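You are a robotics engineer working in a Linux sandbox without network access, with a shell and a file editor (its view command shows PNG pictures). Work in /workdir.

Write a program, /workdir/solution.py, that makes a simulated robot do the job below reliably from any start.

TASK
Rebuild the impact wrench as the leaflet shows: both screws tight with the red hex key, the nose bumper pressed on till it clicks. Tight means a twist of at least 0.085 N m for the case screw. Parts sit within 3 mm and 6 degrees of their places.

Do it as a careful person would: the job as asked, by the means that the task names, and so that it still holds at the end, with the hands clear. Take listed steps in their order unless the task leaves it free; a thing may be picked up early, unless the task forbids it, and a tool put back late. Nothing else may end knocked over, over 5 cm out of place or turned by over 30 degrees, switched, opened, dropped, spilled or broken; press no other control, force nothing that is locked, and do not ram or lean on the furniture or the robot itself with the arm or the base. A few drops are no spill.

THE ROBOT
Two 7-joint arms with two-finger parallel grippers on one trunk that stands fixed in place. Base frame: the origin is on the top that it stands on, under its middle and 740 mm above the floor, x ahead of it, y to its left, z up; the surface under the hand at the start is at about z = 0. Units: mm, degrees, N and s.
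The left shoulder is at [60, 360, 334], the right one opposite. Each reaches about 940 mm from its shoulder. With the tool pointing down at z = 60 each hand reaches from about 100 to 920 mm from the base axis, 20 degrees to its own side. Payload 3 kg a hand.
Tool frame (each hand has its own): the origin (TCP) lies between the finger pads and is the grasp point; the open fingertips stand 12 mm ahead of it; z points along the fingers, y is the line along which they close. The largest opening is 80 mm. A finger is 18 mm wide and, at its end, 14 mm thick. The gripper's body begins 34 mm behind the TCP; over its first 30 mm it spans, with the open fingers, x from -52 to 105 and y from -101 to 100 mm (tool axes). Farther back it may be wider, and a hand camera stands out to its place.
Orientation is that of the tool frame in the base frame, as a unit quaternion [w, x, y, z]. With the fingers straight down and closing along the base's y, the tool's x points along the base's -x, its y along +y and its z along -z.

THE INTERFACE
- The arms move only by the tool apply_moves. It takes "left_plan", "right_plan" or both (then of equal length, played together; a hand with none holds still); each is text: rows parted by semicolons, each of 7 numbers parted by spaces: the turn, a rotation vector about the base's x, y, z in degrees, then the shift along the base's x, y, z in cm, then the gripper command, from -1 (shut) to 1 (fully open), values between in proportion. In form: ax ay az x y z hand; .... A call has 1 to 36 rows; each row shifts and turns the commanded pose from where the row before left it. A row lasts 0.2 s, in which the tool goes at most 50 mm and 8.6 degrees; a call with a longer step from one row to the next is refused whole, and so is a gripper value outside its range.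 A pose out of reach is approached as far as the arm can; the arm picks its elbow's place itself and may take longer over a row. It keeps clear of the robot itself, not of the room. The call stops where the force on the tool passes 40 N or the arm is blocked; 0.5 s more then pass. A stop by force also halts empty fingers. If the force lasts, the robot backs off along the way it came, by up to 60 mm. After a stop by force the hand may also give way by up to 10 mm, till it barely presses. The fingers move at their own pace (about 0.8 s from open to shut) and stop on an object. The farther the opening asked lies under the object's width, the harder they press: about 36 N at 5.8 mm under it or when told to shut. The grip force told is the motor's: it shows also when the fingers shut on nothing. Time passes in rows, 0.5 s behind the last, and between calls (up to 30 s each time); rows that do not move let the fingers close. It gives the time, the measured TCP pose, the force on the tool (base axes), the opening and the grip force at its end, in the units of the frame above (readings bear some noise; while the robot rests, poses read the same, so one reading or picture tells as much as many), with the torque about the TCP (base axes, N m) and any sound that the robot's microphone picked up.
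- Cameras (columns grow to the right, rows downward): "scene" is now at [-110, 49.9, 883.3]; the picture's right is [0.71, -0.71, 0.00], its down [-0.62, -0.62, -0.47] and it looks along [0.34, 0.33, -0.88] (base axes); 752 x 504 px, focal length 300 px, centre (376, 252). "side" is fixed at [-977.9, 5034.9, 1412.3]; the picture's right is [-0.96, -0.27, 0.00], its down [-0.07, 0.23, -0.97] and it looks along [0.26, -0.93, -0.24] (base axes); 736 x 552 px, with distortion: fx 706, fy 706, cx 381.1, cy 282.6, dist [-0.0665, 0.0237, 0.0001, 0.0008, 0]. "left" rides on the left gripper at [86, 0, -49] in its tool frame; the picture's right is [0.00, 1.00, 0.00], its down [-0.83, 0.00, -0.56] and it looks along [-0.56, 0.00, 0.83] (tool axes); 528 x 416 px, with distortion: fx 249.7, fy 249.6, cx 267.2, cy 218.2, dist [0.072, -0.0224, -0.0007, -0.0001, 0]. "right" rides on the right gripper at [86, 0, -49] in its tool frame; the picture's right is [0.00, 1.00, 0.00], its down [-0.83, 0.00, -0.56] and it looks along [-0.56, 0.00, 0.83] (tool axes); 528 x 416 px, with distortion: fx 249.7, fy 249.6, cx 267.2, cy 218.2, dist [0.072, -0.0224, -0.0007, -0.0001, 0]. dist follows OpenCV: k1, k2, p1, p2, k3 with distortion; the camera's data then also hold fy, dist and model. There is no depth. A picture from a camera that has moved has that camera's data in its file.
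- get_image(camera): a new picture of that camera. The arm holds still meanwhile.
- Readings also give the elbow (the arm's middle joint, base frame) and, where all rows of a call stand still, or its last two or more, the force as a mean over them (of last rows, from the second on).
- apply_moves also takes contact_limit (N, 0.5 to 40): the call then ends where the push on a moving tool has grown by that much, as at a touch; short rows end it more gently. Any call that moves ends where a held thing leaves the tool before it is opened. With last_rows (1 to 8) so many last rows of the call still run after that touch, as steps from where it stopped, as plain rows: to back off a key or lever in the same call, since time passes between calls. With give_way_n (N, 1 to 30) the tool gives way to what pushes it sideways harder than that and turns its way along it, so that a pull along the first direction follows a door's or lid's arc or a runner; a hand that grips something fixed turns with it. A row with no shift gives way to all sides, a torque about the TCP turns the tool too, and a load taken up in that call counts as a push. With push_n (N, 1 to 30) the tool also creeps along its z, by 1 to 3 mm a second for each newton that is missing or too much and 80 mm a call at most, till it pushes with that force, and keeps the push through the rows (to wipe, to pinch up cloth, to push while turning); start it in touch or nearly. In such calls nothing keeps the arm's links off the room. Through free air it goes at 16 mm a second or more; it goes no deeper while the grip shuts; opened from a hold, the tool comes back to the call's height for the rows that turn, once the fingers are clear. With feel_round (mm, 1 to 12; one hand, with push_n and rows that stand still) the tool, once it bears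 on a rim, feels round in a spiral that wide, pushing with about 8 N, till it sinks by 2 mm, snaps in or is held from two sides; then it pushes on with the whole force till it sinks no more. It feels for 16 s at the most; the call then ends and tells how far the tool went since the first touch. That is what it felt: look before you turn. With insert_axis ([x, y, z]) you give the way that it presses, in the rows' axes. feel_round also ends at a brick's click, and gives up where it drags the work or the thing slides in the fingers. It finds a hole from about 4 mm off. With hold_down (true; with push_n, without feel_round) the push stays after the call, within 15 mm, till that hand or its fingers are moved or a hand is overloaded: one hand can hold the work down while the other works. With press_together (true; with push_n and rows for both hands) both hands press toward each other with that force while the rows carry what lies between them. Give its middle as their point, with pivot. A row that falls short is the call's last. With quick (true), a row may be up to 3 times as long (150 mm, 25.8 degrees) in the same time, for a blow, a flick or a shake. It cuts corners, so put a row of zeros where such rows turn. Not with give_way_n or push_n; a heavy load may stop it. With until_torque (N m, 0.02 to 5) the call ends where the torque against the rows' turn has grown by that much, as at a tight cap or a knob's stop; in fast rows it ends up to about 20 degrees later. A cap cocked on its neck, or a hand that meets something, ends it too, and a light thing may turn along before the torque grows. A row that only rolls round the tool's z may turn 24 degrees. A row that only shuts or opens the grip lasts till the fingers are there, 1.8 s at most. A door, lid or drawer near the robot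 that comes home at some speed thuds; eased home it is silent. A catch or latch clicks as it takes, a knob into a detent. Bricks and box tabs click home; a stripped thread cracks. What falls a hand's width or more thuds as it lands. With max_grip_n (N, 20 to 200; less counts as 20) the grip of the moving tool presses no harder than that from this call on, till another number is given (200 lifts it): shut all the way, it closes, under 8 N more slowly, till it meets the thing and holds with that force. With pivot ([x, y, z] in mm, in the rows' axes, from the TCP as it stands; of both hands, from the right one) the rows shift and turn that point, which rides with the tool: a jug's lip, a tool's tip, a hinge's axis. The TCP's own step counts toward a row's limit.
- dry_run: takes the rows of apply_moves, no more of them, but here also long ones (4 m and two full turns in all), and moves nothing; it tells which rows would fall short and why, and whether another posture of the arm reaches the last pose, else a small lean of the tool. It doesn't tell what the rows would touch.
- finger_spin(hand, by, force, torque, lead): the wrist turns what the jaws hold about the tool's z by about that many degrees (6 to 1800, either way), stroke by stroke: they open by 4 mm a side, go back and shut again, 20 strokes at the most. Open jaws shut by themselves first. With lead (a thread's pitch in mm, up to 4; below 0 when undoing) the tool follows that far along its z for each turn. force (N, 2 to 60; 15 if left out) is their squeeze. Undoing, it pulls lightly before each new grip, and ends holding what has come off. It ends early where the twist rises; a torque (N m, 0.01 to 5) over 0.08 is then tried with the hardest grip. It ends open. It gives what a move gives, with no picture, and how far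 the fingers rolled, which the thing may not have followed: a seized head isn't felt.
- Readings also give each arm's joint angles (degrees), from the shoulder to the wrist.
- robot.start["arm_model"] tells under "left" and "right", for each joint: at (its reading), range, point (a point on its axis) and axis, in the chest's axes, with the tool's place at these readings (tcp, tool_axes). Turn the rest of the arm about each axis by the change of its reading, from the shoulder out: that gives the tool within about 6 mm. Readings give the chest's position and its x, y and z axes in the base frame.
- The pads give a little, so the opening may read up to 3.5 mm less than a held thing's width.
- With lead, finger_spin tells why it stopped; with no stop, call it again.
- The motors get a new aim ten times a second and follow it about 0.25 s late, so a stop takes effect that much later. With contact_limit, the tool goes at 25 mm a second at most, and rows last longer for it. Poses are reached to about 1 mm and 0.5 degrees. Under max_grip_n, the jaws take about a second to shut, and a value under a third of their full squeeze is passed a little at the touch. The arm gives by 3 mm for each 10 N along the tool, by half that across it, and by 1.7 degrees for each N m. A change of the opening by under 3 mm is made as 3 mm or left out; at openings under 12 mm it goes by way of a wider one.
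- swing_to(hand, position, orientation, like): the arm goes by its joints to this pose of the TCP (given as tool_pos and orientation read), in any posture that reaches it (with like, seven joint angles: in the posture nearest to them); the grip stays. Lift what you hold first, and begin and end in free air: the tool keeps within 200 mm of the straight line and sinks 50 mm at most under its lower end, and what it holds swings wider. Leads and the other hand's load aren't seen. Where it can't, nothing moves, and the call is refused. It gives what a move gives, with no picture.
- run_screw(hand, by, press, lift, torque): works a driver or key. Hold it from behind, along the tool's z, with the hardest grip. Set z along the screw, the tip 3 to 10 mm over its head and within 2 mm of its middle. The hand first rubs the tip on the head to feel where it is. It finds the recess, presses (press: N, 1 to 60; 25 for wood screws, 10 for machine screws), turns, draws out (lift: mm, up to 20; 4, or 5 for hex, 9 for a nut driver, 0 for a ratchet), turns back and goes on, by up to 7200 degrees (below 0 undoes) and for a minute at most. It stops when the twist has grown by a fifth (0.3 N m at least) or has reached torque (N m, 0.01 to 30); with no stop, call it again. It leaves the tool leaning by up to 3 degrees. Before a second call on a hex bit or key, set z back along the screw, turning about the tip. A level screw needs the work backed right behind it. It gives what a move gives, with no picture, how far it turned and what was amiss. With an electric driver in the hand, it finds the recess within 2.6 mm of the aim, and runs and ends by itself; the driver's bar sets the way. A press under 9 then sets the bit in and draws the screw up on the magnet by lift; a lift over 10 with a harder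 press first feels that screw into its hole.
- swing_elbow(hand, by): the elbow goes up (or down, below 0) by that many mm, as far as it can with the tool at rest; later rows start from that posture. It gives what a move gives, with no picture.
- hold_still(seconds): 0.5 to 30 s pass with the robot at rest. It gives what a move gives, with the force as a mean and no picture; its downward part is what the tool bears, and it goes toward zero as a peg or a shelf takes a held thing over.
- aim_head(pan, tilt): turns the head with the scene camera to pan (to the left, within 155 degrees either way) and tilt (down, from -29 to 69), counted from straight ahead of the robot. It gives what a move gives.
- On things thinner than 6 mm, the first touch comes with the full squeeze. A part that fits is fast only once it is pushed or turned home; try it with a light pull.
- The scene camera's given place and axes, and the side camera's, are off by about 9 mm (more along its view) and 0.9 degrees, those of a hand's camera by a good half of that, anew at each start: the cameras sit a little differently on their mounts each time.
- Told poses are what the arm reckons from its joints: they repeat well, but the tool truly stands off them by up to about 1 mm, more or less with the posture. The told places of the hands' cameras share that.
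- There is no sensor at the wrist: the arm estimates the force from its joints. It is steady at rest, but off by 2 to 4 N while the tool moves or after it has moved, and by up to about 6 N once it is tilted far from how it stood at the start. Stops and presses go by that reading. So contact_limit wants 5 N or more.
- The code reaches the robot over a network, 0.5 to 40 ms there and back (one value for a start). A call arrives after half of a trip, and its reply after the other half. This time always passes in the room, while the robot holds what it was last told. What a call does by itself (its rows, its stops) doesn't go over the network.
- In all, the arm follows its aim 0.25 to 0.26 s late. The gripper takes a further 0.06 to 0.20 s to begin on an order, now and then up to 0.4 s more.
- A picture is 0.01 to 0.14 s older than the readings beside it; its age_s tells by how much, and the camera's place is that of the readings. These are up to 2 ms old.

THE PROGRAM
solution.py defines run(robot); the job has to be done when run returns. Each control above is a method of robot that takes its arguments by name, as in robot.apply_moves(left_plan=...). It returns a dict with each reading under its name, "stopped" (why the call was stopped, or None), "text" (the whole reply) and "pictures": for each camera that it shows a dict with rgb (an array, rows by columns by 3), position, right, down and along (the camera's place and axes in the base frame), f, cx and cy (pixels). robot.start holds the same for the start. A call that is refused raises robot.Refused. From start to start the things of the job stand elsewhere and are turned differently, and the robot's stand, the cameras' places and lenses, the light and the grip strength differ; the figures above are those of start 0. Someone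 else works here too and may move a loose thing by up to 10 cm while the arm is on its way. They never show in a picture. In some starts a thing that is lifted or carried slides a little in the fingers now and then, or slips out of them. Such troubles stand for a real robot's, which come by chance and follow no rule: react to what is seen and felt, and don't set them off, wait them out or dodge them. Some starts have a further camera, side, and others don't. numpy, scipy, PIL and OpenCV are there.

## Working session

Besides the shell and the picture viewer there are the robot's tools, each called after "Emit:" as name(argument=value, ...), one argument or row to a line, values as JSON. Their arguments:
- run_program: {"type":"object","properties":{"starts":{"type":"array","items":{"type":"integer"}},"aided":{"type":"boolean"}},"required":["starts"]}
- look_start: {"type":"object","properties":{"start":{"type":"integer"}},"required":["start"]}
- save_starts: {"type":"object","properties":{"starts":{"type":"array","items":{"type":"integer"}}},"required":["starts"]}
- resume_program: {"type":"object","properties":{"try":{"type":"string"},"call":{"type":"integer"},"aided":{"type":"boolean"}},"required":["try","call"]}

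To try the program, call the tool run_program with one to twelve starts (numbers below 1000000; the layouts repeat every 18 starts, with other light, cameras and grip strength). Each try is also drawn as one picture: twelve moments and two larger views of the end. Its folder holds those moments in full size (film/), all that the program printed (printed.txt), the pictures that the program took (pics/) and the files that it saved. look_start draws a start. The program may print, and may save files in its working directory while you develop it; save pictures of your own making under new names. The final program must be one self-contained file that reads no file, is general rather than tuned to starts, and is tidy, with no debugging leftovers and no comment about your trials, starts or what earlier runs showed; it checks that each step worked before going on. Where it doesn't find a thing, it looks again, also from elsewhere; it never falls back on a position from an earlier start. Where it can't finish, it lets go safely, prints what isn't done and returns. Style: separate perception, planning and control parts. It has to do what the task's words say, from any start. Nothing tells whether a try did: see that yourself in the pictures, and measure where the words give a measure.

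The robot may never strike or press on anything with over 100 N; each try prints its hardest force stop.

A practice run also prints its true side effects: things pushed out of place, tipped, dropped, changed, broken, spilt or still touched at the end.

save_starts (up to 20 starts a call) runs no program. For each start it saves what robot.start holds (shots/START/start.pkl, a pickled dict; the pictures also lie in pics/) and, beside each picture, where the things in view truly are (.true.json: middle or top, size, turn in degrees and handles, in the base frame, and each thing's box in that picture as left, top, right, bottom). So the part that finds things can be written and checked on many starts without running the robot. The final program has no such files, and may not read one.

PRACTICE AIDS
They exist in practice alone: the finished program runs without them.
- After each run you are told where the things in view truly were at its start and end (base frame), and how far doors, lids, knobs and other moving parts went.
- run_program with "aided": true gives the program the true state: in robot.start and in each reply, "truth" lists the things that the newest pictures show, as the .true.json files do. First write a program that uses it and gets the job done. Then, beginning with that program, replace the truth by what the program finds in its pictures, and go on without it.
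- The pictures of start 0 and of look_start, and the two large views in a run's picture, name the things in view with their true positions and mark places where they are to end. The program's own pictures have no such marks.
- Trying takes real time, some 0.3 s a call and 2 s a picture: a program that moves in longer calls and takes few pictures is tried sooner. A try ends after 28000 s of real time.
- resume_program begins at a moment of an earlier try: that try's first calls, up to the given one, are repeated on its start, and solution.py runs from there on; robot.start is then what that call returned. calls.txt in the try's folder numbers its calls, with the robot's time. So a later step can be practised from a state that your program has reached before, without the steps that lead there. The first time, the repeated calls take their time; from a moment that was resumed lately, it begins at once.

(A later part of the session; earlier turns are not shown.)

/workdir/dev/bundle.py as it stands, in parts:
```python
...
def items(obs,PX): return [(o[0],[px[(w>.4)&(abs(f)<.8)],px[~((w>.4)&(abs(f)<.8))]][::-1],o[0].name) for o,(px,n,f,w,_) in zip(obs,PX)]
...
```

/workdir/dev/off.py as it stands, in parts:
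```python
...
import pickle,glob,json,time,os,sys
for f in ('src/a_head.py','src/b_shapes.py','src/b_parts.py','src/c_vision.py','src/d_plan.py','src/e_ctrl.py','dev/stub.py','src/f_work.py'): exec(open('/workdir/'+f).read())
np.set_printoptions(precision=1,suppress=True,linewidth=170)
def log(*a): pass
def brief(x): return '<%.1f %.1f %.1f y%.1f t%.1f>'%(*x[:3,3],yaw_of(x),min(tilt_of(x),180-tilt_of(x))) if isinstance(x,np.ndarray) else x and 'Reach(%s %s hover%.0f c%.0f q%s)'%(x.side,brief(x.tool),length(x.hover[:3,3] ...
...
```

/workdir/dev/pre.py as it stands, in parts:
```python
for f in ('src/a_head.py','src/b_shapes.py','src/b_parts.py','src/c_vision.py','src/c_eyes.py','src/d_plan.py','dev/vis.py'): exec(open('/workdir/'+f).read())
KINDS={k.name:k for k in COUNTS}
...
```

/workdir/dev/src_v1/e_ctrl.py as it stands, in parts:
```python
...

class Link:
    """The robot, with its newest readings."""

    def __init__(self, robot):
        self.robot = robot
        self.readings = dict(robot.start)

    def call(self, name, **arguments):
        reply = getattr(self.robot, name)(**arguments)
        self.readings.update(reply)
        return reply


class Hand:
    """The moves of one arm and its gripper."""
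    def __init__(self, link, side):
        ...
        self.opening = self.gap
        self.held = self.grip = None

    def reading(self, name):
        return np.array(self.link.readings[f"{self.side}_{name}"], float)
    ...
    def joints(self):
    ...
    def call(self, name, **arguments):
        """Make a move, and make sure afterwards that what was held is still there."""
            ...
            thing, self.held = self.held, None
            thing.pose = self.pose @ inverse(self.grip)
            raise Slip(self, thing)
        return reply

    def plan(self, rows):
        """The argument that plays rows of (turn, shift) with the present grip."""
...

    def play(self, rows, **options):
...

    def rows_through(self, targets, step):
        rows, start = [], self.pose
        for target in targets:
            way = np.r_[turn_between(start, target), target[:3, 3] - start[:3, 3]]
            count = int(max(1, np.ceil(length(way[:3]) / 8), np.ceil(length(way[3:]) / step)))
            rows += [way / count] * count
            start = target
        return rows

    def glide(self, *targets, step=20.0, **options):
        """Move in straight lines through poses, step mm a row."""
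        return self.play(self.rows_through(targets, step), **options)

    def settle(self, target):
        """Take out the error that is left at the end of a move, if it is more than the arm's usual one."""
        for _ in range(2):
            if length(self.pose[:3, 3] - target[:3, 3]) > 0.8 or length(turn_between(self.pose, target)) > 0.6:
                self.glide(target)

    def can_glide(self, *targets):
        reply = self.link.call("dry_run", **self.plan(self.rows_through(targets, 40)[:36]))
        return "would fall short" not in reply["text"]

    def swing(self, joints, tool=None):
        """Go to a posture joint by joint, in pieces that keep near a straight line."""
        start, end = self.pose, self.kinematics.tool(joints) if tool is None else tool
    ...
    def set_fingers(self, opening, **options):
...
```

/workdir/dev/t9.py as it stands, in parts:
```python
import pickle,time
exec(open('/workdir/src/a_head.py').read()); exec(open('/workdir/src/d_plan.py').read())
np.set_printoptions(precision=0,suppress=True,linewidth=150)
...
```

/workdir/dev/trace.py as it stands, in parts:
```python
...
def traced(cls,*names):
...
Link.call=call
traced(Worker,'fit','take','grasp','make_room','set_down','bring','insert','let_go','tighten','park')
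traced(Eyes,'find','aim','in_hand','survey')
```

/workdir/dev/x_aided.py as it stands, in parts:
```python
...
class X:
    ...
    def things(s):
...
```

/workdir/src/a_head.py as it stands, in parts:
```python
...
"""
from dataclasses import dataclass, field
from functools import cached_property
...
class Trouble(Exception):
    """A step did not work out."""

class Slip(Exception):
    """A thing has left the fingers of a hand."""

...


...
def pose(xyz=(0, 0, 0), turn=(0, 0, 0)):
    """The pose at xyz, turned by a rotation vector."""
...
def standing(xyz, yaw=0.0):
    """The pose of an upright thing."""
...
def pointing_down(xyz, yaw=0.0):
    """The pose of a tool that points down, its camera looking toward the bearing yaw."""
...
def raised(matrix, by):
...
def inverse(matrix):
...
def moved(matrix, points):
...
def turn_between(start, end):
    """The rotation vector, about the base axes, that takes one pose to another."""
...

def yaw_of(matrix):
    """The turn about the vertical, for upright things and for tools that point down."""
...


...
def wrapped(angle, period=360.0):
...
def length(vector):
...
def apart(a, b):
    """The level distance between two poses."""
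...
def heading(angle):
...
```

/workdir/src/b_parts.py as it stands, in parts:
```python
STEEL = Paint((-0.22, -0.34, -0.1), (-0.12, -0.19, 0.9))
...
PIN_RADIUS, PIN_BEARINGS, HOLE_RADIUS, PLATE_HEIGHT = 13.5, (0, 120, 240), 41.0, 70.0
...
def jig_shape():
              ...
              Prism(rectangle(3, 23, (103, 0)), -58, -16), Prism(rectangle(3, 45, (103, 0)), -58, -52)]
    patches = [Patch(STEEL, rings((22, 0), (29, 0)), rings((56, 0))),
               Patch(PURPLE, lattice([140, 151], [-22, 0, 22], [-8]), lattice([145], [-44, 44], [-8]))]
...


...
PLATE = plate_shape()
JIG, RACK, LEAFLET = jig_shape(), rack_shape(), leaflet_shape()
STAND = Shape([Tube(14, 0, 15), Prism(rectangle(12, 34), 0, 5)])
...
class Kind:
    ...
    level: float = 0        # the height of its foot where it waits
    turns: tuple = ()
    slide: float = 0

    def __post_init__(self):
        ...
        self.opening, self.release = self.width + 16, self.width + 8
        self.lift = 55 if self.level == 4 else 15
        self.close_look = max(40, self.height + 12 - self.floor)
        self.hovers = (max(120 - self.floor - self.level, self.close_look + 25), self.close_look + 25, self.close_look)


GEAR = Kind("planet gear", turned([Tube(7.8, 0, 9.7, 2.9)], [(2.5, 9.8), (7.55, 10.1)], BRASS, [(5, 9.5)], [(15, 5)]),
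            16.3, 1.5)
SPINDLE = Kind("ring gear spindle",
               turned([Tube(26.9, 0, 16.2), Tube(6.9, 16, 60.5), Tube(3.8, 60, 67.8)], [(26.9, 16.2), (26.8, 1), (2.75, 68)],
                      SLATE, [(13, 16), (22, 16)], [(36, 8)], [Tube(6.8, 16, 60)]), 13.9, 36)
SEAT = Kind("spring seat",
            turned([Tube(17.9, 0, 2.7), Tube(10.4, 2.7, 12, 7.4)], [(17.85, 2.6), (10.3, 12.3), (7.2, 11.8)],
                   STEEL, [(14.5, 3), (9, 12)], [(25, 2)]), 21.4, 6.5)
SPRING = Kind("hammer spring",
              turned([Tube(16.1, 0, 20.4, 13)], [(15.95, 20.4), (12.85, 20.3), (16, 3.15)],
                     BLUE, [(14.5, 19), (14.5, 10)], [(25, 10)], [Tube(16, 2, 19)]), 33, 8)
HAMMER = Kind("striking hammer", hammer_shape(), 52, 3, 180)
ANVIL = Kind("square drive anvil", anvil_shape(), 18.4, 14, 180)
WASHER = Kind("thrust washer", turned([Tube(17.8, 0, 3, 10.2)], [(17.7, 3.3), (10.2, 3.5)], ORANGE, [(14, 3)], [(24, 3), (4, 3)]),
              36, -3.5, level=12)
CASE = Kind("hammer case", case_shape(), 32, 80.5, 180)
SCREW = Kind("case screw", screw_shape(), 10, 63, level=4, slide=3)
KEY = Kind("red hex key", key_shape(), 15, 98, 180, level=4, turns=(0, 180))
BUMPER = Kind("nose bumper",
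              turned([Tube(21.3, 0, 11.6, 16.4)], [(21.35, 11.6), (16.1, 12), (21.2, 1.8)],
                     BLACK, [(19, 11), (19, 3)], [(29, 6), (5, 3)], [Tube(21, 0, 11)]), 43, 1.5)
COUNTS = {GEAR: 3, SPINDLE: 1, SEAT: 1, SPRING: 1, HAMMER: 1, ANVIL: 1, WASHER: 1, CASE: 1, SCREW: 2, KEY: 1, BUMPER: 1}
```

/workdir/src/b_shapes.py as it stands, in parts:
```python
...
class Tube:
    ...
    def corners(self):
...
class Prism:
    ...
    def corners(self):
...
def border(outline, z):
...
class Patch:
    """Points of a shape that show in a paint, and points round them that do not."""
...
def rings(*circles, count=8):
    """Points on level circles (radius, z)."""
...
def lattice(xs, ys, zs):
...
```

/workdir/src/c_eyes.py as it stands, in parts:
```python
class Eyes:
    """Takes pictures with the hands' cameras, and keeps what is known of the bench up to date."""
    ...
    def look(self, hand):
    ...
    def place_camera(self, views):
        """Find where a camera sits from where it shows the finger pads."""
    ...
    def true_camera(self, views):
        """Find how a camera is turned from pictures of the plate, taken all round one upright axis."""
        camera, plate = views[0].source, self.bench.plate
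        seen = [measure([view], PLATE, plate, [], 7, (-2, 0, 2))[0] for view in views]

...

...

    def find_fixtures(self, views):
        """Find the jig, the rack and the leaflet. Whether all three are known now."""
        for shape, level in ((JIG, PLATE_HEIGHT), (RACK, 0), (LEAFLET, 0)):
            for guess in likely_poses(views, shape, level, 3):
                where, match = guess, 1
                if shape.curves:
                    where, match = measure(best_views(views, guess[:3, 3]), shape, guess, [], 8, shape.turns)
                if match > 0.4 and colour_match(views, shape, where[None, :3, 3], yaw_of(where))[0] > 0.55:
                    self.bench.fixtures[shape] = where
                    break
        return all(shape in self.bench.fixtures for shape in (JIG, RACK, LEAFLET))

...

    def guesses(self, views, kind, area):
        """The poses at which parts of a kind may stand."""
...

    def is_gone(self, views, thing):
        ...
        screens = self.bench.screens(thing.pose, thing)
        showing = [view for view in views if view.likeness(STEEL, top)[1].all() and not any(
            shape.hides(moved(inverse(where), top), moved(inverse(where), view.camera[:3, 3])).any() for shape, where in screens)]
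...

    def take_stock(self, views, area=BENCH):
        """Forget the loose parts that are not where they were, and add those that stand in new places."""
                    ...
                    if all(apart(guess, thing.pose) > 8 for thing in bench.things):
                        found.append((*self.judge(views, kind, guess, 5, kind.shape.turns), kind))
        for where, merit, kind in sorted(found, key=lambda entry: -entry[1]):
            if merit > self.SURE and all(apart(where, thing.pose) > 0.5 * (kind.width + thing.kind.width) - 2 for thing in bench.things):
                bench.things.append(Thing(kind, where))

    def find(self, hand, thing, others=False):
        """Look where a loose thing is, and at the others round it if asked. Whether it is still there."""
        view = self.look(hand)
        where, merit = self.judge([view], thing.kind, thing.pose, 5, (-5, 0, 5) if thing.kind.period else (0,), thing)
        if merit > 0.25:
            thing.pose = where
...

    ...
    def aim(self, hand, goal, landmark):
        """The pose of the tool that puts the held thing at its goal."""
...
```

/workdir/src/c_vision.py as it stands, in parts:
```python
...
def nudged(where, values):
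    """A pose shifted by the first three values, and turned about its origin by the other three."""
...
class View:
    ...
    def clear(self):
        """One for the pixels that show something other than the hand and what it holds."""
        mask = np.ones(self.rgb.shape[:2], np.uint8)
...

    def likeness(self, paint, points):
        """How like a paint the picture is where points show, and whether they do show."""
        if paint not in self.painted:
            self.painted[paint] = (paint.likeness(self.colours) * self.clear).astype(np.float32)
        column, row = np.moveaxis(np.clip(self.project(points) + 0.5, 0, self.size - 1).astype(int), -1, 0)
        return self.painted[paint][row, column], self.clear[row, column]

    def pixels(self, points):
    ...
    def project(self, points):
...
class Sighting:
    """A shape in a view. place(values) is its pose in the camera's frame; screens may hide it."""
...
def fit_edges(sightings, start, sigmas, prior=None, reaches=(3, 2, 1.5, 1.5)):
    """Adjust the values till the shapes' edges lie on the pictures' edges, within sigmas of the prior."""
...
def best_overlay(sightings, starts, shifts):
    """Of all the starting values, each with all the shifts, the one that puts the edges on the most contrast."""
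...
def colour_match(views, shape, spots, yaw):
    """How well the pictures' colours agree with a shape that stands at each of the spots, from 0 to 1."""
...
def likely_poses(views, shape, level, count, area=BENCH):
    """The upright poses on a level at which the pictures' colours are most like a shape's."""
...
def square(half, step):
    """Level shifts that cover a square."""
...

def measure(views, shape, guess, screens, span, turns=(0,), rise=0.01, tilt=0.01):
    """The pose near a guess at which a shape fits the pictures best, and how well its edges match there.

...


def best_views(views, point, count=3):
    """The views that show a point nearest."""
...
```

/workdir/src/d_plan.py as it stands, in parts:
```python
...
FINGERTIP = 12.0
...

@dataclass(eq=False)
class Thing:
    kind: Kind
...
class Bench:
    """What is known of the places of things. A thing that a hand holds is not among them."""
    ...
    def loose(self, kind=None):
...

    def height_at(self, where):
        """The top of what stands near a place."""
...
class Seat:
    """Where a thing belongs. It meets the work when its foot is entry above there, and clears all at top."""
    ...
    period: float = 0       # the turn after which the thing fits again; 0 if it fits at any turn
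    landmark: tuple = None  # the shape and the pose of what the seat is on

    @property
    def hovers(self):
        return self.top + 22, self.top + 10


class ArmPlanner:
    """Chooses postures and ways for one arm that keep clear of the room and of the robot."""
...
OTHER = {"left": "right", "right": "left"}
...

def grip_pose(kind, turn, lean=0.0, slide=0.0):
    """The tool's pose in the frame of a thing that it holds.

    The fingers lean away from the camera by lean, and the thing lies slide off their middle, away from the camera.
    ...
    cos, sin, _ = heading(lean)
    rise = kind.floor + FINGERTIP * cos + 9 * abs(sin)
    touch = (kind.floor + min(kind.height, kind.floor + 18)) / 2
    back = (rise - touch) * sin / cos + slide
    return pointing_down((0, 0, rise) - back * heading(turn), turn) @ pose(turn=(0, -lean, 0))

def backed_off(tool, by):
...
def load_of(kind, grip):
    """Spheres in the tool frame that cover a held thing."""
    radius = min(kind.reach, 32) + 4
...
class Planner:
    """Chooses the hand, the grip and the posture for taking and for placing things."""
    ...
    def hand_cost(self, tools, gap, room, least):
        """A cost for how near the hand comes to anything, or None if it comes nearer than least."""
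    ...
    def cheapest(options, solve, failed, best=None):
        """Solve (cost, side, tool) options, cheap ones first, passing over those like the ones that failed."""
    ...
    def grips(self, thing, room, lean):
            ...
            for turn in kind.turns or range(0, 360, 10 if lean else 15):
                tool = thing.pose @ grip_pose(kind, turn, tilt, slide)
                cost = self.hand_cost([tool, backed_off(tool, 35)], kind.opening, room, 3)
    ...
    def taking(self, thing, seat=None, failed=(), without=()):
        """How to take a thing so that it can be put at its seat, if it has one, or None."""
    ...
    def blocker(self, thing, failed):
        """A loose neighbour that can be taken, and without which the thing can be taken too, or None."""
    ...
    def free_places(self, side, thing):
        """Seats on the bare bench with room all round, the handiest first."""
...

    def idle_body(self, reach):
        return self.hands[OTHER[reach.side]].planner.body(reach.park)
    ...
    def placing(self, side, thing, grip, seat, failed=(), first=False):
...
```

View /workdir/m.png

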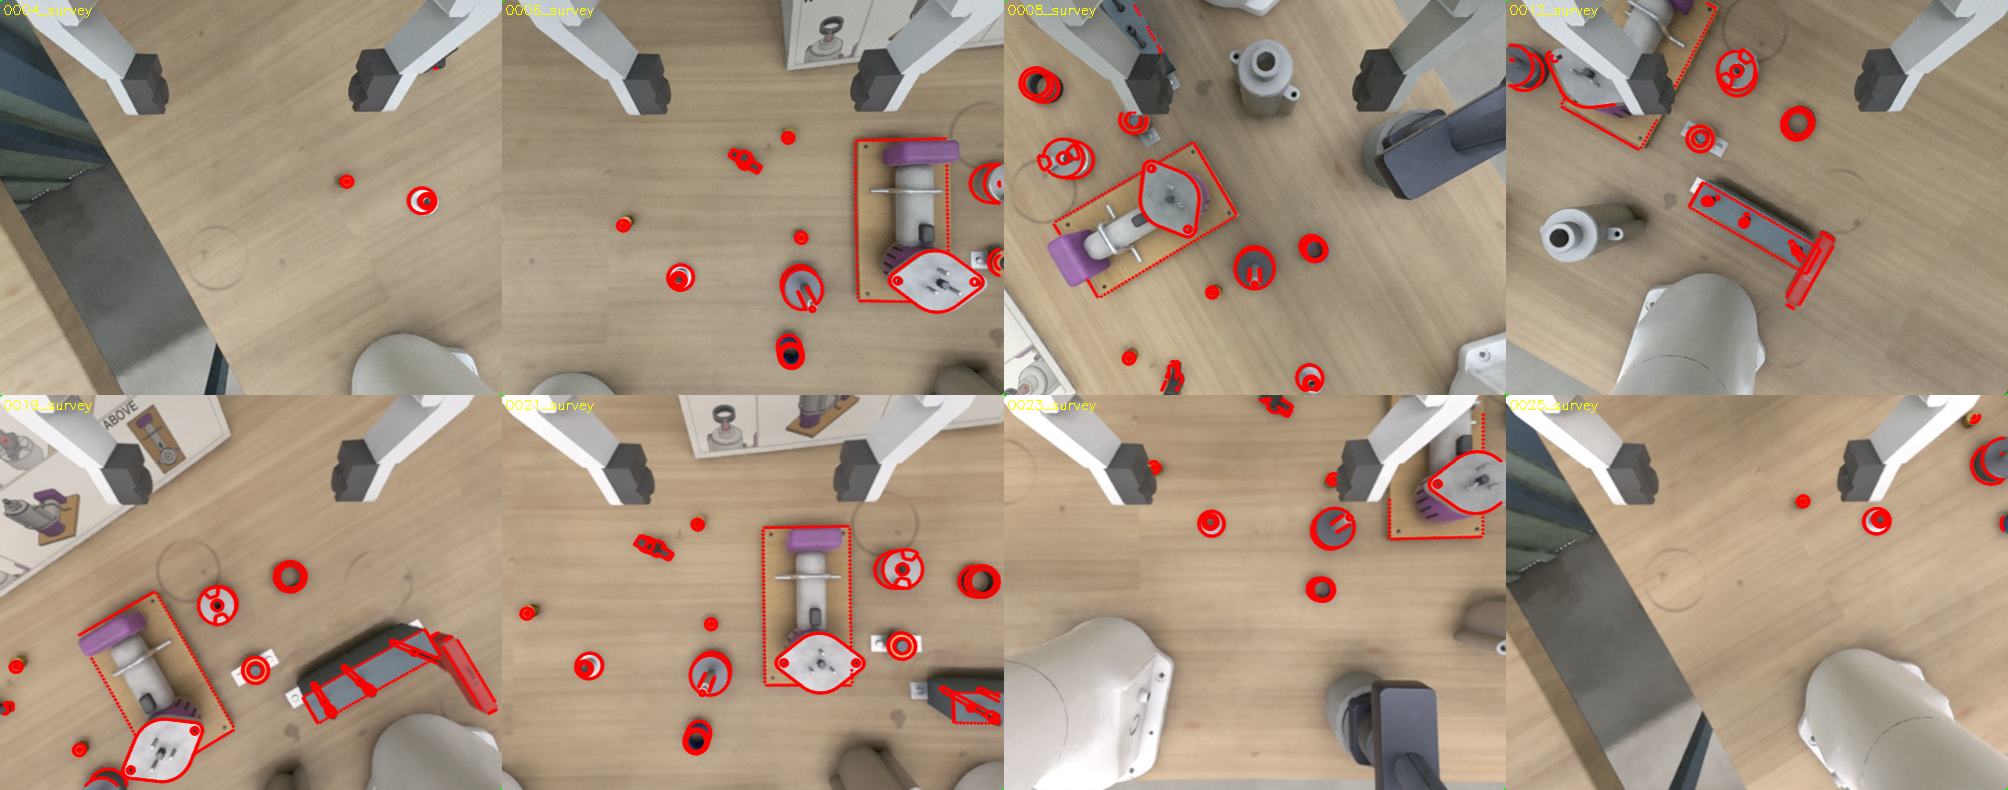

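```bash
cd /workdir; python3 - <<'E'
s=open('src/c_vision.py').read()
a=s.index('def measure('); b=s.index('def best_views')
s=s[:a]+'''def measure(view, shape, guess, screens, span, turns=(0,), rise=0.01, tilt=0.01):
    """The pose near a guess at which a shape fits a picture best, and how well its edges match there.

    It is looked for within span sideways, at each of the turns; rise and tilt tell how far else it may be off.
    """
    sightings = [Sighting(view, shape, lambda values: inverse(view.camera) @ nudged(guess, values), view.screens + screens)]
    start = best_overlay(sightings, [(0, 0, 0, 0, 0, turn) for turn in turns], square(span, max(0.8, span / 10)))
    spin = 5 if len(shape.turns) > 1 else 0.01
    fit = fit_edges(sightings, start, (span, span, rise, tilt, tilt, spin), np.r_[np.zeros(5), start[5]])
    return nudged(guess, fit.values), fit.match * min(1, fit.count / 25)


def judge(views, shape, guess, screens, span, turns):
    """The pose near a guess at which a shape stands, and how sure that is by edges and colours, from 0 to 1."""
    top = moved(guess, shape.patches[0].inside)
    showing = sorted(views, key=lambda view: length(view.camera[:3, 3] - top[0]) + 500 * (1 - view.shows(top).mean()))
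    fits = [measure(view, shape, guess, screens, span, turns) for view in showing[:2] if view.shows(top).any()]
    if not shape.curves or not fits:
        fits = [(guess, 0.0 if shape.curves else 0.6)]
    where, match = max(fits, key=lambda fit: fit[1])
    return where, match * colour_match(views, shape, where[None, :3, 3], yaw_of(where))[0]
'''
s=s.replace("    fits = [measure(view, shape, guess, screens, span, turns) for view in showing[:2] if view.shows(top).any()]\n    if not shape.curves or not fits:\n        fits = [(guess, 0.0 if shape.curves else 0.6)]\n    where, match = max(fits, key=lambda fit: fit[1])\n",
"    fits = [measure(view, shape, guess, screens, span, turns) for view in showing[:2] if shape.curves]\n    where, match = max(fits, key=lambda fit: fit[1], default=(guess, 0.6))\n")
s=s.replace('''    def likeness(self, paint, points):
        """How like a paint the picture is where points show, and whether they do show."""
        if paint not in self.painted:
            self.painted[paint] = (paint.likeness(self.colours) * self.clear).astype(np.float32)
        column, row = np.moveaxis(np.clip(self.project(points) + 0.5, 0, self.size - 1).astype(int), -1, 0)
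        return self.painted[paint][row, column], self.clear[row, column]
''','''    def cells(self, points):
        """The rows and columns at which points show, or the nearest on the picture's border."""
        return tuple(np.moveaxis(np.clip(self.project(points) + 0.5, 0, self.size - 1).astype(int), -1, 0)[::-1])

    def shows(self, points):
        return self.clear[self.cells(points)] > 0

    def likeness(self, paint, points):
        """How like a paint the picture is where points show, and whether they do show."""
        if paint not in self.painted:
            self.painted[paint] = (paint.likeness(self.colours) * self.clear).astype(np.float32)
        cells = self.cells(points)
        return self.painted[paint][cells], self.clear[cells]
''')
s=s.replace('''        """One for the pixels that show something other than the hand and what it holds."""''','''        """One for the pixels that show something other than the fingers."""''')
open('src/c_vision.py','w').write(s)
s=open('src/b_parts.py').read()
s=s.replace("Patch(STEEL, rings((22, 0), (29, 0)), rings((56, 0)))","Patch(STEEL, rings((22, 0), (29, 0)), np.r_[rings((56, 0)), lattice([-41], [-15, 0, 15], [0])])")
s=s.replace("""        self.lift = 55 if self.level == 4 else 15
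        self.close_look = max(40, self.height + 12 - self.floor)
        self.hovers = (max(120 - self.floor - self.level, self.close_look + 25), self.close_look + 25, self.close_look)
""","""        self.close_look = max(40, self.height + 12 - self.floor)
        self.hovers = (max(120 - self.floor - self.level, self.close_look + 25), self.close_look + 25,
                       max(self.close_look, self.sunk + 20))
""").replace("""    turns: tuple = ()
    slide: float = 0
""","""    sunk: float = 0         # how deep it stands in its holder there
    turns: tuple = ()       # the only bearings from which it can be gripped, if there are such
    slide: float = 0        # how far off the middle of the pads it is best held
""").replace("level=4, slide=3","level=4, sunk=42, slide=3").replace("level=4, turns","level=4, sunk=42, turns").replace("-3.5, level=12)","-3.5, level=12, sunk=4)")
open('src/b_parts.py','w').write(s)
s=open('src/d_plan.py').read()
s=s.replace('''def grip_pose(kind, turn, lean=0.0, slide=0.0):
    """The tool's pose in the frame of a thing that it holds.
''','''def grip_pose(thing, turn, lean, slide):
    """A pose of the tool in which it holds a thing.
''').replace('''    rise = kind.floor + FINGERTIP * cos + 9 * abs(sin)
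    touch = (kind.floor + min(kind.height, kind.floor + 18)) / 2
''','''    floor = max(thing.kind.floor, 0.7 - thing.pose[2, 3])
    rise = floor + FINGERTIP * cos + 9 * abs(sin)
    touch = (floor + min(thing.kind.height, floor + 18)) / 2
''').replace("    return pointing_down((0, 0, rise) - back * heading(turn), turn) @","    return thing.pose @ pointing_down((0, 0, rise) - back * heading(turn), turn) @")
s=s.replace("tool = thing.pose @ grip_pose(kind, turn, tilt, slide)","tool = grip_pose(thing, turn, tilt, slide)")
a=s.index('    """Spheres in the tool frame that cover a held thing."""'); b=s.index('@dataclass\nclass Reach')
s=s[:a]+'''    """Small spheres, in the tool frame, round the lower rims of a held thing."""
    rims = [corners[:len(corners) // 2:1 + len(corners) // 18] for corners in (solid.corners() for solid in kind.shape.solids)]
    return [(*point, 3) for point in moved(inverse(grip), np.concatenate(rims))]


'''+s[b:]
s=s.replace("        return self.top + 22, self.top + 10\n","        return self.top + 22, self.top + 10, max(self.entry + 10, self.top - 25)\n")
s+='''

def assembly_steps(plate):
    """The parts that are stacked on the motor, in the leaflet's order, each with its seat."""
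    def seat(xyz, yaw, entry, period=0):
        return Seat(plate @ standing(xyz, yaw), entry, entry, period, (PLATE, plate))

    gears = [(GEAR, seat(PIN_RADIUS * heading(bearing), 0, 12)) for bearing in PIN_BEARINGS]
    return gears + [(SPINDLE, seat((0, 0, 0), 0, 12)), (SEAT, seat((0, 0, 16.7), 0, 51)), (SPRING, seat((0, 0, 20), 0, 48)),
                    (HAMMER, seat((0, 0, 41), 90, 27, 180)), (ANVIL, seat((0, 0, 61), 90, 8, 180)),
                    (WASHER, replace(seat((0, 0, 72), 0, 39), drop=3.5)), (CASE, seat((0, 0, 0), 90, 110, 180))]


def screw_seat(case, side):
    return Seat(case @ pose((side * HOLE_RADIUS, 0, -1)), 60, 111, landmark=(CASE.shape, case))


def key_seat(case, side):
    """The key's tip on the head of a screw that is not yet turned in."""
    return Seat(case @ pose((side * HOLE_RADIUS, 0, 71)), 1, 39, landmark=(CASE.shape, case))


def bumper_seat(case):
    return Seat(raised(case, 79), 12, 31, landmark=(CASE.shape, case))


def home_of(thing):
    """The place from which a held thing was taken."""
    return Seat(thing.pose, thing.kind.sunk + 2, 75, 360 * bool(thing.kind.period))
'''
s=s.replace('''    landmark: tuple = None  # the shape and the pose of what the seat is on
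''','''    landmark: tuple = None  # the shape and the pose of what the seat is on
    drop: float = 0         # how far the thing sinks once it is let go
''')
open('src/d_plan.py','w').write(s)
s=open('src/a_head.py').read()
s=s.replace('import dataclass, field','import dataclass, field, replace')
open('src/a_head.py','w').write(s)
s=open('src/e_ctrl.py').read()
s=s.replace("        self.held = self.grip = None\n","        self.held = self.grip = None\n        self.aimed = self.pose\n")
s=s.replace('''            thing.pose = self.pose @ inverse(self.grip)
''','')
a=s.index('    def rows_through'); b=s.index('    def can_glide')
s=s[:a]+'''    def rows_through(self, targets, step):
        """Rows shift the arm's aim. After a free move that lies nearer to the last target than the reading does."""
        rows, start = [], self.pose
        miss = way_between(start, self.aimed)
        if length(miss[:3]) < 1 and length(miss[3:]) < 1.5:
            start = nudged(start, 0.6 * np.roll(miss, 3))
        for target in targets:
            way = way_between(start, target)
            count = int(max(1, np.ceil(length(way[:3]) / 8), np.ceil(length(way[3:]) / step)))
            rows += [way / count] * count
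            start = target
        return rows

    def glide(self, *targets, step=20.0, **options):
        """Move in straight lines through poses, step mm a row."""
        rows, self.aimed = self.rows_through(targets, step), targets[-1]
        return self.play(rows, **options)

    def settle(self, target):
        """Take out the error that is left at the end of a move, if it is more than the arm's usual one."""
        miss = way_between(self.pose, target)
        if length(miss[:3]) > 0.8 or length(miss[3:]) > 1.1:
            self.glide(target)

'''+s[b:]
s=s.replace('''class Link:''','''def way_between(start, end):
    """The turn and the shift that take one pose to another."""
    return np.r_[turn_between(start, end), end[:3, 3] - start[:3, 3]]


class Link:''')
s=s.replace('''        self.readings = dict(robot.start)
''','''        self.readings = dict(robot.start)
        self.sounds = []
''').replace('''        self.readings.update(reply)
''','''        self.readings.update(reply)
        self.sounds += [reply["heard"]] if reply.get("heard") else []
''')
open('src/e_ctrl.py','w').write(s.rstrip()+'\n')
s=open('src/c_eyes.py').read()
s=s.replace("measure([view], ","measure(view, ")
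a=s.index('    def find_fixtures'); b=s.index('    def guesses')
s=s[:a]+'''    def find_fixtures(self, views):
        """Find the jig, the rack and the leaflet. Whether all three are known now."""
        for shape, level in ((JIG, PLATE_HEIGHT), (RACK, 0), (LEAFLET, 0)):
            found = [judge(views, shape, guess, [], 12, shape.turns) for guess in likely_poses(views, shape, level, 2)]
            where, merit = max(found, key=lambda entry: entry[1], default=(None, 0))
            if merit > self.SURE:
                self.bench.fixtures[shape] = where
        return all(shape in self.bench.fixtures for shape in (JIG, RACK, LEAFLET))

'''+s[b:]
s=s.replace("view.likeness(STEEL, top)[1].all()","view.shows(top).all()")
s=s.replace("found.append((*self.judge(views, kind, guess, 5, kind.shape.turns), kind))","found.append((*judge(views, kind.shape, guess, bench.screens(guess), 5, kind.shape.turns), kind))")
s=s.replace('''            if merit > self.SURE and all(apart(where, thing.pose) > 0.5 * (kind.width + thing.kind.width) - 2 for thing in bench.things):
''','''            free = all(apart(where, thing.pose) > (kind.width + thing.kind.width) / 2 - 2 for thing in bench.things)
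            if free and merit > (self.SURE if kind in bench.missing() else 0.5):
''')
s=s.replace('''        where, merit = self.judge([view], thing.kind, thing.pose, 5, (-5, 0, 5) if thing.kind.period else (0,), thing)
''','''        turns = (-5, 0, 5) if thing.kind.period else (0,)
        where, merit = judge([view], thing.kind.shape, thing.pose, self.bench.screens(thing.pose, thing), 5, turns)
''')
s+='''
    def seated(self, hand, kind, seat, yaw):
        """The pose of a part if it is seen in its seat, else None."""
        view = self.look(hand)
        drift = self.drift(view, seat.landmark, [])
        guess = drift @ raised(seat.pose, -seat.drop) @ standing((0, 0, 0), yaw)
        screens = [(thing.kind.shape, drift @ thing.pose) for thing in self.bench.things if thing.fitted]
        where, match = measure(view, kind.shape, guess, screens, 1.6, (-3, 0, 3) if kind.period else (0,), 1, 1.5)
        miss = way_between(guess, where)
        if match > 0.35 and length(miss[3:]) < 3 and length(miss[:3]) < 6:
            return inverse(drift) @ standing((*where[:2, 3], guess[2, 3]), yaw_of(where))
        return None
'''
open('src/c_eyes.py','w').write(s)
s=open('src/d_plan.py').read()
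s=s.replace('''    def height_at(self, where):''','''    def missing(self):
        return [kind for kind, count in COUNTS.items() if sum(thing.kind is kind for thing in self.things) < count]

    def height_at(self, where):''')
open('src/d_plan.py','w').write(s)
E
cat > src/f_work.py <<'E'


class Mover:
    """Moves the arms through the air, and takes things and puts them down."""

    def __init__(self, robot):
        self.link = Link(robot)
        self.hands = {side: Hand(self.link, side) for side in OTHER}
        self.bench = Bench()
        self.planner = Planner(self.hands, self.bench)
        self.eyes = Eyes(self.link, self.bench)

    def travel(self, hand, joints, tool=None):
        other = self.hands[OTHER[hand.side]]
        load = load_of(hand.held.kind, hand.grip) if hand.held else ()
        room, body = self.bench.room(), other.planner.body(other.joints)
        way = (hand.planner.way(hand.joints, joints, [Bench.COVER, room], body, load, 120)
               or hand.planner.way(hand.joints, joints, [room], body, load))
        if way is None:
            raise Trouble(f"the {hand.side} arm has no free way")
        for stop in way[:-1]:
            hand.swing(stop)
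        hand.swing(way[-1], tool)

    def park(self, hand, joints=ArmPlanner.PARKS[0]):
        if np.abs(hand.joints - joints).max() > 10:
            self.travel(hand, joints)

    def go(self, reach):
        self.park(self.hands[OTHER[reach.side]], reach.park)
        self.travel(self.hands[reach.side], reach.joints, reach.hover)

    def rise(self, hand, height):
        """Go straight up till the fingers, or what they hold, are at that height, or as far as the arm can."""
        lowest = (hand.pose @ inverse(hand.grip))[2, 3] if hand.held else hand.pose[2, 3] - FINGERTIP
        for share in (1, 0.7, 0.4):
            target = raised(hand.pose, share * (height - lowest))
            if height > lowest + 5 and hand.can_glide(target):
                hand.glide(target)
                return

    def grasp(self, thing, reach):
        """Try one grip. Whether the thing is now held; it is not if it was not where it was thought to be."""
        hand, kind, planned = self.hands[reach.side], thing.kind, thing.pose
        grip = inverse(planned) @ reach.tool
        self.go(reach)
        hand.set_fingers(kind.opening)
        for close in (False, True):
            if close:
                hand.glide(backed_off(thing.pose @ grip, kind.close_look))
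            there = self.eyes.find(hand, thing, others=not close)
            tool = thing.pose @ grip
            if not there or self.planner.hand_cost([tool, backed_off(tool, 35)], kind.opening, self.bench.room(thing), 1.5) is None:
                self.rise(hand, 120)
                return False
        if not hand.can_glide(tool):
            self.rise(hand, 120)
            raise Trouble("the grip is out of reach")
        if not hand.glide(tool, step=5, contact_limit=8)["stopped"]:
            hand.settle(tool)
            hand.set_fingers(0)
            if -4.5 < hand.gap - kind.width < 2:
                self.bench.things.remove(thing)
                hand.hold(thing)
                hand.glide(raised(hand.pose, kind.sunk + 13), step=10)
                self.rise(hand, 120)
                return True
            hand.set_fingers(kind.opening)
        hand.glide(backed_off(tool, kind.close_look))
        self.rise(hand, 120)
        raise Trouble(f"the fingers did not get round the {kind.name}")

    def take(self, thing, seat=None):
        """Take a thing, if need be after getting it, or what is in the way, to a free place. Gives the hand."""
        failed = []
        for _ in range(10):
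            if thing not in self.bench.things:
                raise Gone(thing.kind, thing.pose)
            reach = self.planner.taking(thing, seat, failed)
            if reach is None:
                self.make_room(thing, failed, fetch=seat is not None)
                continue
            try:
                if self.grasp(thing, reach):
                    return self.hands[reach.side]
            except Trouble:
                failed.append(reach)
        raise Trouble(f"could not take the {thing.kind.name}")

    def make_room(self, thing, failed, fetch):
        if not (fetch and not thing.kind.level and self.planner.taking(thing, None, failed)):
            thing = self.planner.blocker(thing, failed)
        if thing is None:
            raise Trouble("there is no room for the hand")
        self.set_down(self.take(thing))

    def bring(self, hand, seat):
        """Carry the held thing to above its seat. Gives the pose that it is to have there."""
        failed = []
        for _ in range(5):
            reach = self.planner.placing(hand.side, hand.held, hand.grip, seat, failed)
            if reach is None:
                break
            try:
                self.go(reach)
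                if hand.can_glide(reach.tool):
                    return reach.tool @ inverse(hand.grip)
            except Trouble:
                pass
            failed.append(reach)
        raise Trouble(f"could not bring the {hand.held.kind.name} to its place")

    def line_up(self, hand, seat, goal):
        """Hold the thing just over its seat, going by what the camera sees. Gives the tool's pose at the goal."""
        hand.glide(raised(self.eyes.aim(hand, goal, seat.landmark), seat.entry + 5), step=10)
        target = self.eyes.aim(hand, goal, seat.landmark)
        hand.glide(raised(target, seat.entry + 3))
        hand.settle(raised(target, seat.entry + 3))
        return target

    def insert(self, hand, seat):
        """Lower the held thing into its seat. Gives its pose there."""
        goal = self.bring(hand, seat)
        for _ in range(3):
            target = self.line_up(hand, seat, goal)
            hand.glide(raised(target, -3), step=1.5, contact_limit=6)
            if hand.pose[2, 3] - target[2, 3] > 2:
                hand.play(np.zeros((3, 6)), push_n=10, feel_round=3, insert_axis=[0, 0, -1])
            if hand.pose[2, 3] - target[2, 3] < 2:
                return goal
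            hand.glide(raised(target, seat.top + 10), step=10)
        raise Trouble(f"the {hand.held.kind.name} does not go in")

    def let_go(self, hand, where):
        """Open the fingers and lift them clear. Gives the thing that they held."""
        thing, hand.held = hand.held, None
        thing.pose = where
        hand.set_fingers(thing.kind.release)
        hand.glide(raised(hand.pose, 15), step=8)
        self.rise(hand, max(125, self.bench.height_at(where) + 25, where[2, 3] + thing.kind.height + 25))
        return thing

    def put(self, hand, seat):
        """Leave the held thing loose at a place on the bench or in its holder."""
        thing = self.let_go(hand, self.insert(hand, seat))
        self.bench.things.append(thing)
        if not self.eyes.find(hand, thing):
            raise Gone(thing.kind, thing.pose)

    def set_down(self, hand):
        for seat in self.planner.free_places(hand.side, hand.held):
            if self.planner.placing(hand.side, hand.held, hand.grip, seat, first=True):
                return self.put(hand, seat)
        raise Trouble(f"there is no free place for the {hand.held.kind.name}")

    def put_back(self):
        """Leave what the hands hold where it was taken from."""
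        for hand in self.hands.values():
            if hand.held:
                self.put(hand, home_of(hand.held))


class Worker(Mover):
    """Does the steps of the job."""

    SPOTS = [("left", 400, 400), ("left", 390, 100), ("left", 190, -60), ("left", 270, -330),
             ("right", 400, -280), ("right", 380, -20), ("right", 180, 150), ("right", 280, 400)]
    TWIST = 0.15

    def views_of(self, spots, slant=0):
        """Pictures of places on the bench, from high above."""
        views = []
        for side, x, y in spots:
            hand, reach = self.hands[side], self.planner.looking(side, (x, y, 0), 340, slant)
            if reach:
                self.go(reach)
                if hand.gap < 70:
                    hand.set_fingers(80)
                views.append(self.eyes.look(hand))
        return views

    def calibrate(self, hand):
        """Picture the plate from three sides, turning only the last joint, to true the hand's camera."""
        for height in (110, 135):
            reach = self.planner.hovering(hand.side, raised(self.bench.plate, height))
            if reach:
                self.park(self.hands[OTHER[hand.side]], reach.park)
                views = []
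                for roll in sorted((-160, -45, 75), reverse=hand.joints[6] > -45):
                    self.travel(hand, np.r_[reach.joints[:6], roll])
                    views.append(self.eyes.look(hand))
                if self.eyes.true_camera(views):
                    return
        raise Trouble(f"the {hand.side} camera does not show the motor's plate well")

    def survey(self):
        """Learn how the cameras sit and where all things are."""
        views = self.views_of(self.SPOTS)
        for camera in self.eyes.cameras.values():
            self.eyes.place_camera([view for view in views if view.source is camera])
        if not self.eyes.find_fixtures(views):
            views += self.views_of(self.SPOTS, slant=20)
            if not self.eyes.find_fixtures(views):
                raise Trouble("the jig, the rack or the leaflet is not to be seen")
        for side in ("right", "left"):
            self.calibrate(self.hands[side])
        self.eyes.take_stock(views)
        self.search()
        for washer in self.bench.loose(WASHER):
            self.bench.fixtures[STAND] = standing((*washer.pose[:2, 3], 0), yaw_of(self.bench.fixtures[RACK]))

    def search(self, place=None):
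        """Look for the parts that are missing: round the place where one was last, then all over the bench."""
        rounds = [(self.SPOTS, 0), (self.SPOTS, 20)]
        if place is not None:
            x, y = place[:2, 3]
            rounds.insert(0, ([("left" if y > 0 else "right", x, y)], 0))
        for spots, slant in rounds:
            if self.bench.missing():
                self.eyes.take_stock(self.views_of(spots, slant))

    def fetch(self, kind, seat):
        """Take a part of a kind for a seat. Gives the hand."""
        if not self.bench.loose(kind):
            raise Trouble(f"the {kind.name} is not to be seen")
        return self.take(min(self.bench.loose(kind), key=lambda thing: apart(thing.pose, seat.pose)), seat)

    def leave_seated(self, hand, seat, where):
        """Let go of a part in its seat, and make sure that it sits there."""
        thing = self.let_go(hand, where)
        yaw = yaw_of(where) - yaw_of(seat.pose)
        seen = self.eyes.seated(hand, thing.kind, seat, yaw)
        for bearing in (90, 210):
            reach = seen is None and self.planner.looking(hand.side, where[:3, 3], thing.kind.height + 190, 30,
                                                          yaw_of(hand.pose) + bearing + np.array([0, -30, 30]))
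            if reach:
                self.go(reach)
                seen = self.eyes.seated(hand, thing.kind, seat, yaw)
        if seen is None:
            raise Gone(thing.kind, where)
        self.bench.things.append(Thing(thing.kind, seen, fitted=True))

    def fit(self, kind, seat):
        hand = self.fetch(kind, seat)
        self.leave_seated(hand, seat, self.insert(hand, seat))

    @property
    def case(self):
        return next(thing.pose for thing in self.bench.things if thing.kind is CASE)

    def tighten(self, side):
        """Turn a screw in with the key till the twist rises with the head down on the case."""
        seat = key_seat(self.case, side)
        hand = next((hand for hand in self.hands.values() if hand.held), None)
        if not (hand and self.planner.placing(hand.side, hand.held, hand.grip, seat, first=True)):
            self.put_back()
            hand = self.fetch(KEY, seat)
        goal = self.bring(hand, seat)
        for _ in range(12):
            self.line_up(hand, seat, goal)
            reply = hand.call("run_screw", hand=hand.side, by=4000, press=10, lift=5, torque=self.TWIST)
            depth = seat.pose[2, 3] - (hand.pose @ inverse(hand.grip))[2, 3]
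            hand.glide(hand.pose @ pose((0, 0, -max(depth, 0) - 8)), step=4)
            if "twist" in (reply["stopped"] or "") and depth > 6:
                return self.rise(hand, 200)
        self.rise(hand, 200)
        raise Trouble("a screw does not come tight")

    def press_bumper(self):
        """Press the bumper over the nose, harder each time, till it clicks."""
        seat = bumper_seat(self.case)
        hand = self.fetch(BUMPER, seat)
        goal = self.bring(hand, seat)
        for _ in range(3):
            target = self.line_up(hand, seat, goal)
            self.link.sounds.clear()
            hand.glide(raised(target, -3), step=1.5, contact_limit=6)
            for force in (16, 22, 29):
                hand.play(np.zeros((8, 6)), push_n=force)
                if any("snap" in sound or "click" in sound for sound in self.link.sounds):
                    return self.leave_seated(hand, seat, goal)
            hand.glide(raised(target, seat.top + 10), step=10)
        raise Trouble("the nose bumper does not click on")

    def persist(self, step, *arguments):
        """Do a step. After a mishap, put things in order and do it again."""
        mishap = None
        for _ in range(6):
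            try:
                if isinstance(mishap, Gone):
                    for hand in self.hands.values():
                        self.rise(hand, 130)
                    self.search(mishap.place)
                elif mishap:
                    self.put_back()
                return step(*arguments)
            except (Gone, Trouble) as error:
                mishap = error
        raise Trouble(str(mishap))

    def steps(self):
        """The job as (words, step, arguments). Each is worked out once those before it are done."""
        yield self.survey,
        for kind, seat in assembly_steps(self.bench.plate):
            yield self.fit, kind, seat
        for side in (1, -1):
            yield self.fit, SCREW, screw_seat(self.case, side)
        for side in (1, -1):
            yield self.tighten, side
        yield self.put_back,
        yield self.press_bumper,


def run(robot):
    worker = Worker(robot)
    try:
        for step in worker.steps():
            worker.persist(*step)
    except Trouble as trouble:
        print("Not done:", trouble)
    for hand in worker.hands.values():
        worker.park(hand)
E
python3 - <<'E'
s=open('/workdir/src/a_head.py').read()
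a=s.index('class Slip'); b=s.index('# ====')
s=s[:a]+'''class Gone(Exception):
    """A part is not where it was: it has slipped out of the fingers, or someone has moved it."""

    def __init__(self, kind, place):
        super().__init__(f"the {kind.name} does not stay where it is meant to be")
        self.kind, self.place = kind, place


'''+s[b:]
s=s.replace('''def yaw_of(matrix):''','''def way_between(start, end):
    """The turn and the shift that take one pose to another."""
    return np.r_[turn_between(start, end), end[:3, 3] - start[:3, 3]]


def yaw_of(matrix):''')
open('/workdir/src/a_head.py','w').write(s)
s=open('/workdir/src/e_ctrl.py').read()
s=s.replace('''def way_between(start, end):
    """The turn and the shift that take one pose to another."""
    return np.r_[turn_between(start, end), end[:3, 3] - start[:3, 3]]


''','')
s=s.replace("raise Slip(self, thing)","raise Gone(thing.kind, self.pose)")
s=s.replace('''    def plan(self, rows):''','''    def hold(self, thing):
        """Note that the fingers have shut on a thing, which has thereby come to lie midway between them."""
        inside = inverse(self.pose) @ thing.pose
        inside[1, 3] = 0
        self.held, self.grip = thing, inverse(inside)

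    def plan(self, rows):''')
open('/workdir/src/e_ctrl.py','w').write(s)
s=open('/workdir/src/d_plan.py').read()
s=s.replace('''    def idle_body(self, reach):''','''    def hovering(self, side, where):
        """How to hold the tool pointing down at a place, or None."""
        options = [(0, side, pointing_down(where[:3, 3], yaw)) for yaw in range(0, 360, 60)]
        return self.cheapest(options, lambda _, tool: self.reach(side, tool, [tool], self.bench.room()), ())

    def idle_body(self, reach):''')
open('/workdir/src/d_plan.py','w').write(s)
s=open('/workdir/dev/trace.py').read()
s=s[:s.index('traced(Worker')]+'''traced(Mover,'take','grasp','make_room','set_down','bring','insert','let_go','put')
traced(Worker,'fit','tighten','survey','calibrate','search','press_bumper')
traced(Eyes,'find','aim','seated')
KINDS={k.name:k for k in COUNTS}
def truth_of(kind,where):
    T=[t for t in STATE['link'].readings.get('truth',[]) if t['name']==kind.name]
    if not T: return ''
    c=moved(where,(0,0,kind.height/2)); t=min(T,key=lambda t:length(c-t['centre']))
    return 'err%s yaw%.0f tilt%.0f'%(c-t['centre'],wrapped(yaw_of(where)-t['yaw'],180)*bool(kind.period),t['tilt'])
def wrapf(name,after):
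    f=globals()[name]
    def g(*a,**k):
        r=f(*a,**k); after(r,*a,**k); return r
    globals()[name]=g
def wrapm(cls,name,after):
    f=getattr(cls,name)
    def g(*a,**k):
        r=f(*a,**k); after(r,*a,**k); return r
    setattr(cls,name,g)
NAMES={k.shape:k for k in COUNTS}
def _m(r,view,shape,guess,*a,**k):
    if not STATE.get('quiet'): log('measure',NAMES[shape].name if shape in NAMES else 'fixture','m%.2f'%r[1],np.roll(way_between(guess,r[0]),3),truth_of(NAMES[shape],r[0]) if shape in NAMES else brief(r[0]))
wrapf('measure',_m)
wrapm(Eyes,'correct_grip',lambda f,e,view,hand:log('grip m%.2f'%f.match,f.values,truth_of(hand.held.kind,view.tool@inverse(hand.grip))))
wrapm(Eyes,'true_camera',lambda r,e,views:log('camera',r,views[0].source.offset,brief(e.bench.plate)))
_stock=Eyes.take_stock
def stock(self,*a):
    old=list(self.bench.things); STATE['quiet']=True; _stock(self,*a); STATE['quiet']=False
    for t in old:
        if t not in self.bench.things: log('STOCK -',brief(t))
    for t in self.bench.things:
        if t not in old: log('STOCK +',brief(t),truth_of(t.kind,t.pose) if old else '')
Eyes.take_stock=stock
_init=Worker.__init__
def init(w,robot):
    _init(w,robot); STATE['link']=w.link; STATE['w']=w
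    STATE['extra']=lambda:dict(things=[(t.kind.name,t.pose.copy(),t.fitted) for t in w.bench.things],held={s:(h.held.kind.name,h.grip.copy(),h.held.pose.copy()) for s,h in w.hands.items() if h.held},
        fixtures={n:w.bench.fixtures[globals()[n]] for n in ('JIG','RACK','LEAFLET','STAND') if globals()[n] in w.bench.fixtures},cams={s:(c.offset.copy(),c.wood) for s,c in w.eyes.cameras.items()})
Worker.__init__=init
for _c in (Trouble,Gone):
    def _i(self,*a,_o=_c.__init__): _o(self,*a); print('t%.0f #%d'%(STATE['t'],STATE['n']),type(self).__name__,self)
    _c.__init__=_i
'''
open('/workdir/dev/trace.py','w').write(s)
E
cat > dev/mk.sh <<'E'
#!/bin/bash
# mk.sh [extra...] : traced build
cd /workdir; cat src/a_head.py src/b_shapes.py src/b_parts.py src/c_vision.py src/c_eyes.py src/d_plan.py src/e_ctrl.py src/f_work.py dev/trace.py $(for e in "$@"; do echo dev/$e.py; done) > solution.py; python3 -c "import ast;ast.parse(open('solution.py').read())"
E
bash dev/mk.sh; python3 -m pyflakes solution.py 2>&1 | head; cat dev/off.py dev/t10.py
```

```text
python3.13: No module named pyflakes
# offline harness: a Worker from a logged picture
import pickle,glob,json,time,os,sys
for f in ('src/a_head.py','src/b_shapes.py','src/b_parts.py','src/c_vision.py','src/d_plan.py','src/e_ctrl.py','dev/stub.py','src/f_work.py'): exec(open('/workdir/'+f).read())
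np.set_printoptions(precision=1,suppress=True,linewidth=170)
def log(*a): pass
def brief(x): return '<%.1f %.1f %.1f y%.1f t%.1f>'%(*x[:3,3],yaw_of(x),min(tilt_of(x),180-tilt_of(x))) if isinstance(x,np.ndarray) else x and 'Reach(%s %s hover%.0f c%.0f q%s)'%(x.side,brief(x.tool),length(x.hover[:3,3]-x.tool[:3,3]),x.cost,x.joints.round())
def worker(f):
    d=pickle.load(open(sorted(glob.glob(f))[0],'rb'))
    class R: start=d
    w=Worker(R); w.eyes.absorb(d['truth']); b=w.bench; b.things=[Thing(KINDS[n],p,f) for n,p,f in d['things']]; b.plate=d['plate']; b.rack=b.plate@pose((-60,-310,-70))
    for s,(n,g) in d['held'].items():
        h=w.hands[s]; h.grip=g; h.held=min(b.loose(KINDS[n]),key=lambda t:apart(t.pose,h.pose))
    return w
import pickle,time,json,glob,sys
for f in ('a_head','b_shapes','b_parts','d_plan'): exec(open('/workdir/src/%s.py'%f).read())
np.set_printoptions(precision=0,suppress=True,linewidth=150)
KINDS={k.name:k for k in (GEAR,SPINDLE,SEAT,SPRING,HAMMER,ANVIL,WASHER,CASE,SCREW,KEY,BUMPER)}
def truth(s):
    al={}
    for f in glob.glob(f'/workdir/shots/{s}/pics/*.true.json'):
        for t in json.load(open(f))['things']: al[(t['name'],tuple(t['centre']))]=t
    return list(al.values())
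class H:
    def __init__(s,d,h): s.kinematics=Kinematics(d['arm_model'][h],d['chest position']); s.planner=ArmPlanner(s.kinematics); s.joints=ArmPlanner.PARKS[0]; s.held=None
def bench_of(T):
    b=Bench()
    for t in T:
        if t['name']=='leaflet': b.leaflet=standing((*t['centre'][:2],0),t['yaw']+90)@pose((-96.5,0,0))
        elif t['name'] in KINDS: b.things.append(Thing(KINDS[t['name']],standing((*t['centre'][:2],t['foot_top_z'][0]),t['yaw'])))
    f=[(t.pose[1,3]+{WASHER:125,KEY:310}[t.kind]) for t in b.things if t.kind in (WASHER,KEY)][0]
    b.plate=pose((285,f,70)); b.rack=pose((225,f-310,0)); return b
if __name__=='__main__':
  for s in map(int,sys.argv[1:]):
    d=pickle.load(open('/workdir/shots/%d/start.pkl'%s,'rb')); b=bench_of(truth(s)); P=Planner({h:H(d,h) for h in OTHER},b); C=b.plate
    seats=[(GEAR,Seat(C@standing(13.5*heading(a),a),12,12)) for a in (0,120,240)]+[(SPINDLE,Seat(C,12,12)),(SEAT,Seat(raised(C,16.7),51,51)),(SPRING,Seat(raised(C,20),48,48)),(HAMMER,Seat(C@standing((0,0,41),90),27,27)),(ANVIL,Seat(C@standing((0,0,61),90),8,8)),(WASHER,Seat(raised(C,70.5),40,40)),(CASE,Seat(C@standing((0,0,0),90),110,110)),(SCREW,Seat(C@pose((0,41,0)),57,110)),(SCREW,Seat(C@pose((0,-41,0)),57,110)),(KEY,None),(BUMPER,Seat(raised(C,79),12,31))]
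    o=[];t0=time.time()
    for k,seat in seats:
        if not b.loose(k): continue
        th=b.loose(k)[0]; r=P.taking(th,seat); lean='/%.0f'%(180-tilt_of(r.tool)) if r and tilt_of(r.tool)<179 else ''
        if r is None: r=P.taking(th); lean=' FETCH %.0f'%(180-tilt_of(r.tool)) if r else ''
        if r is None: o.append('BLOCKER %s'%getattr(getattr(P.blocker(th,()),'kind',None),'name',None))
        o.append('%s %s'%(k.name.split()[-1],'%s%.0f%s'%(r.side[0],r.cost,lean) if r else 'NONE %s'%th.pose[:2,3]))
        if seat: th.pose=seat.pose; th.fitted=True
    print(s,round(time.time()-t0),' | '.join(o),flush=True)
```

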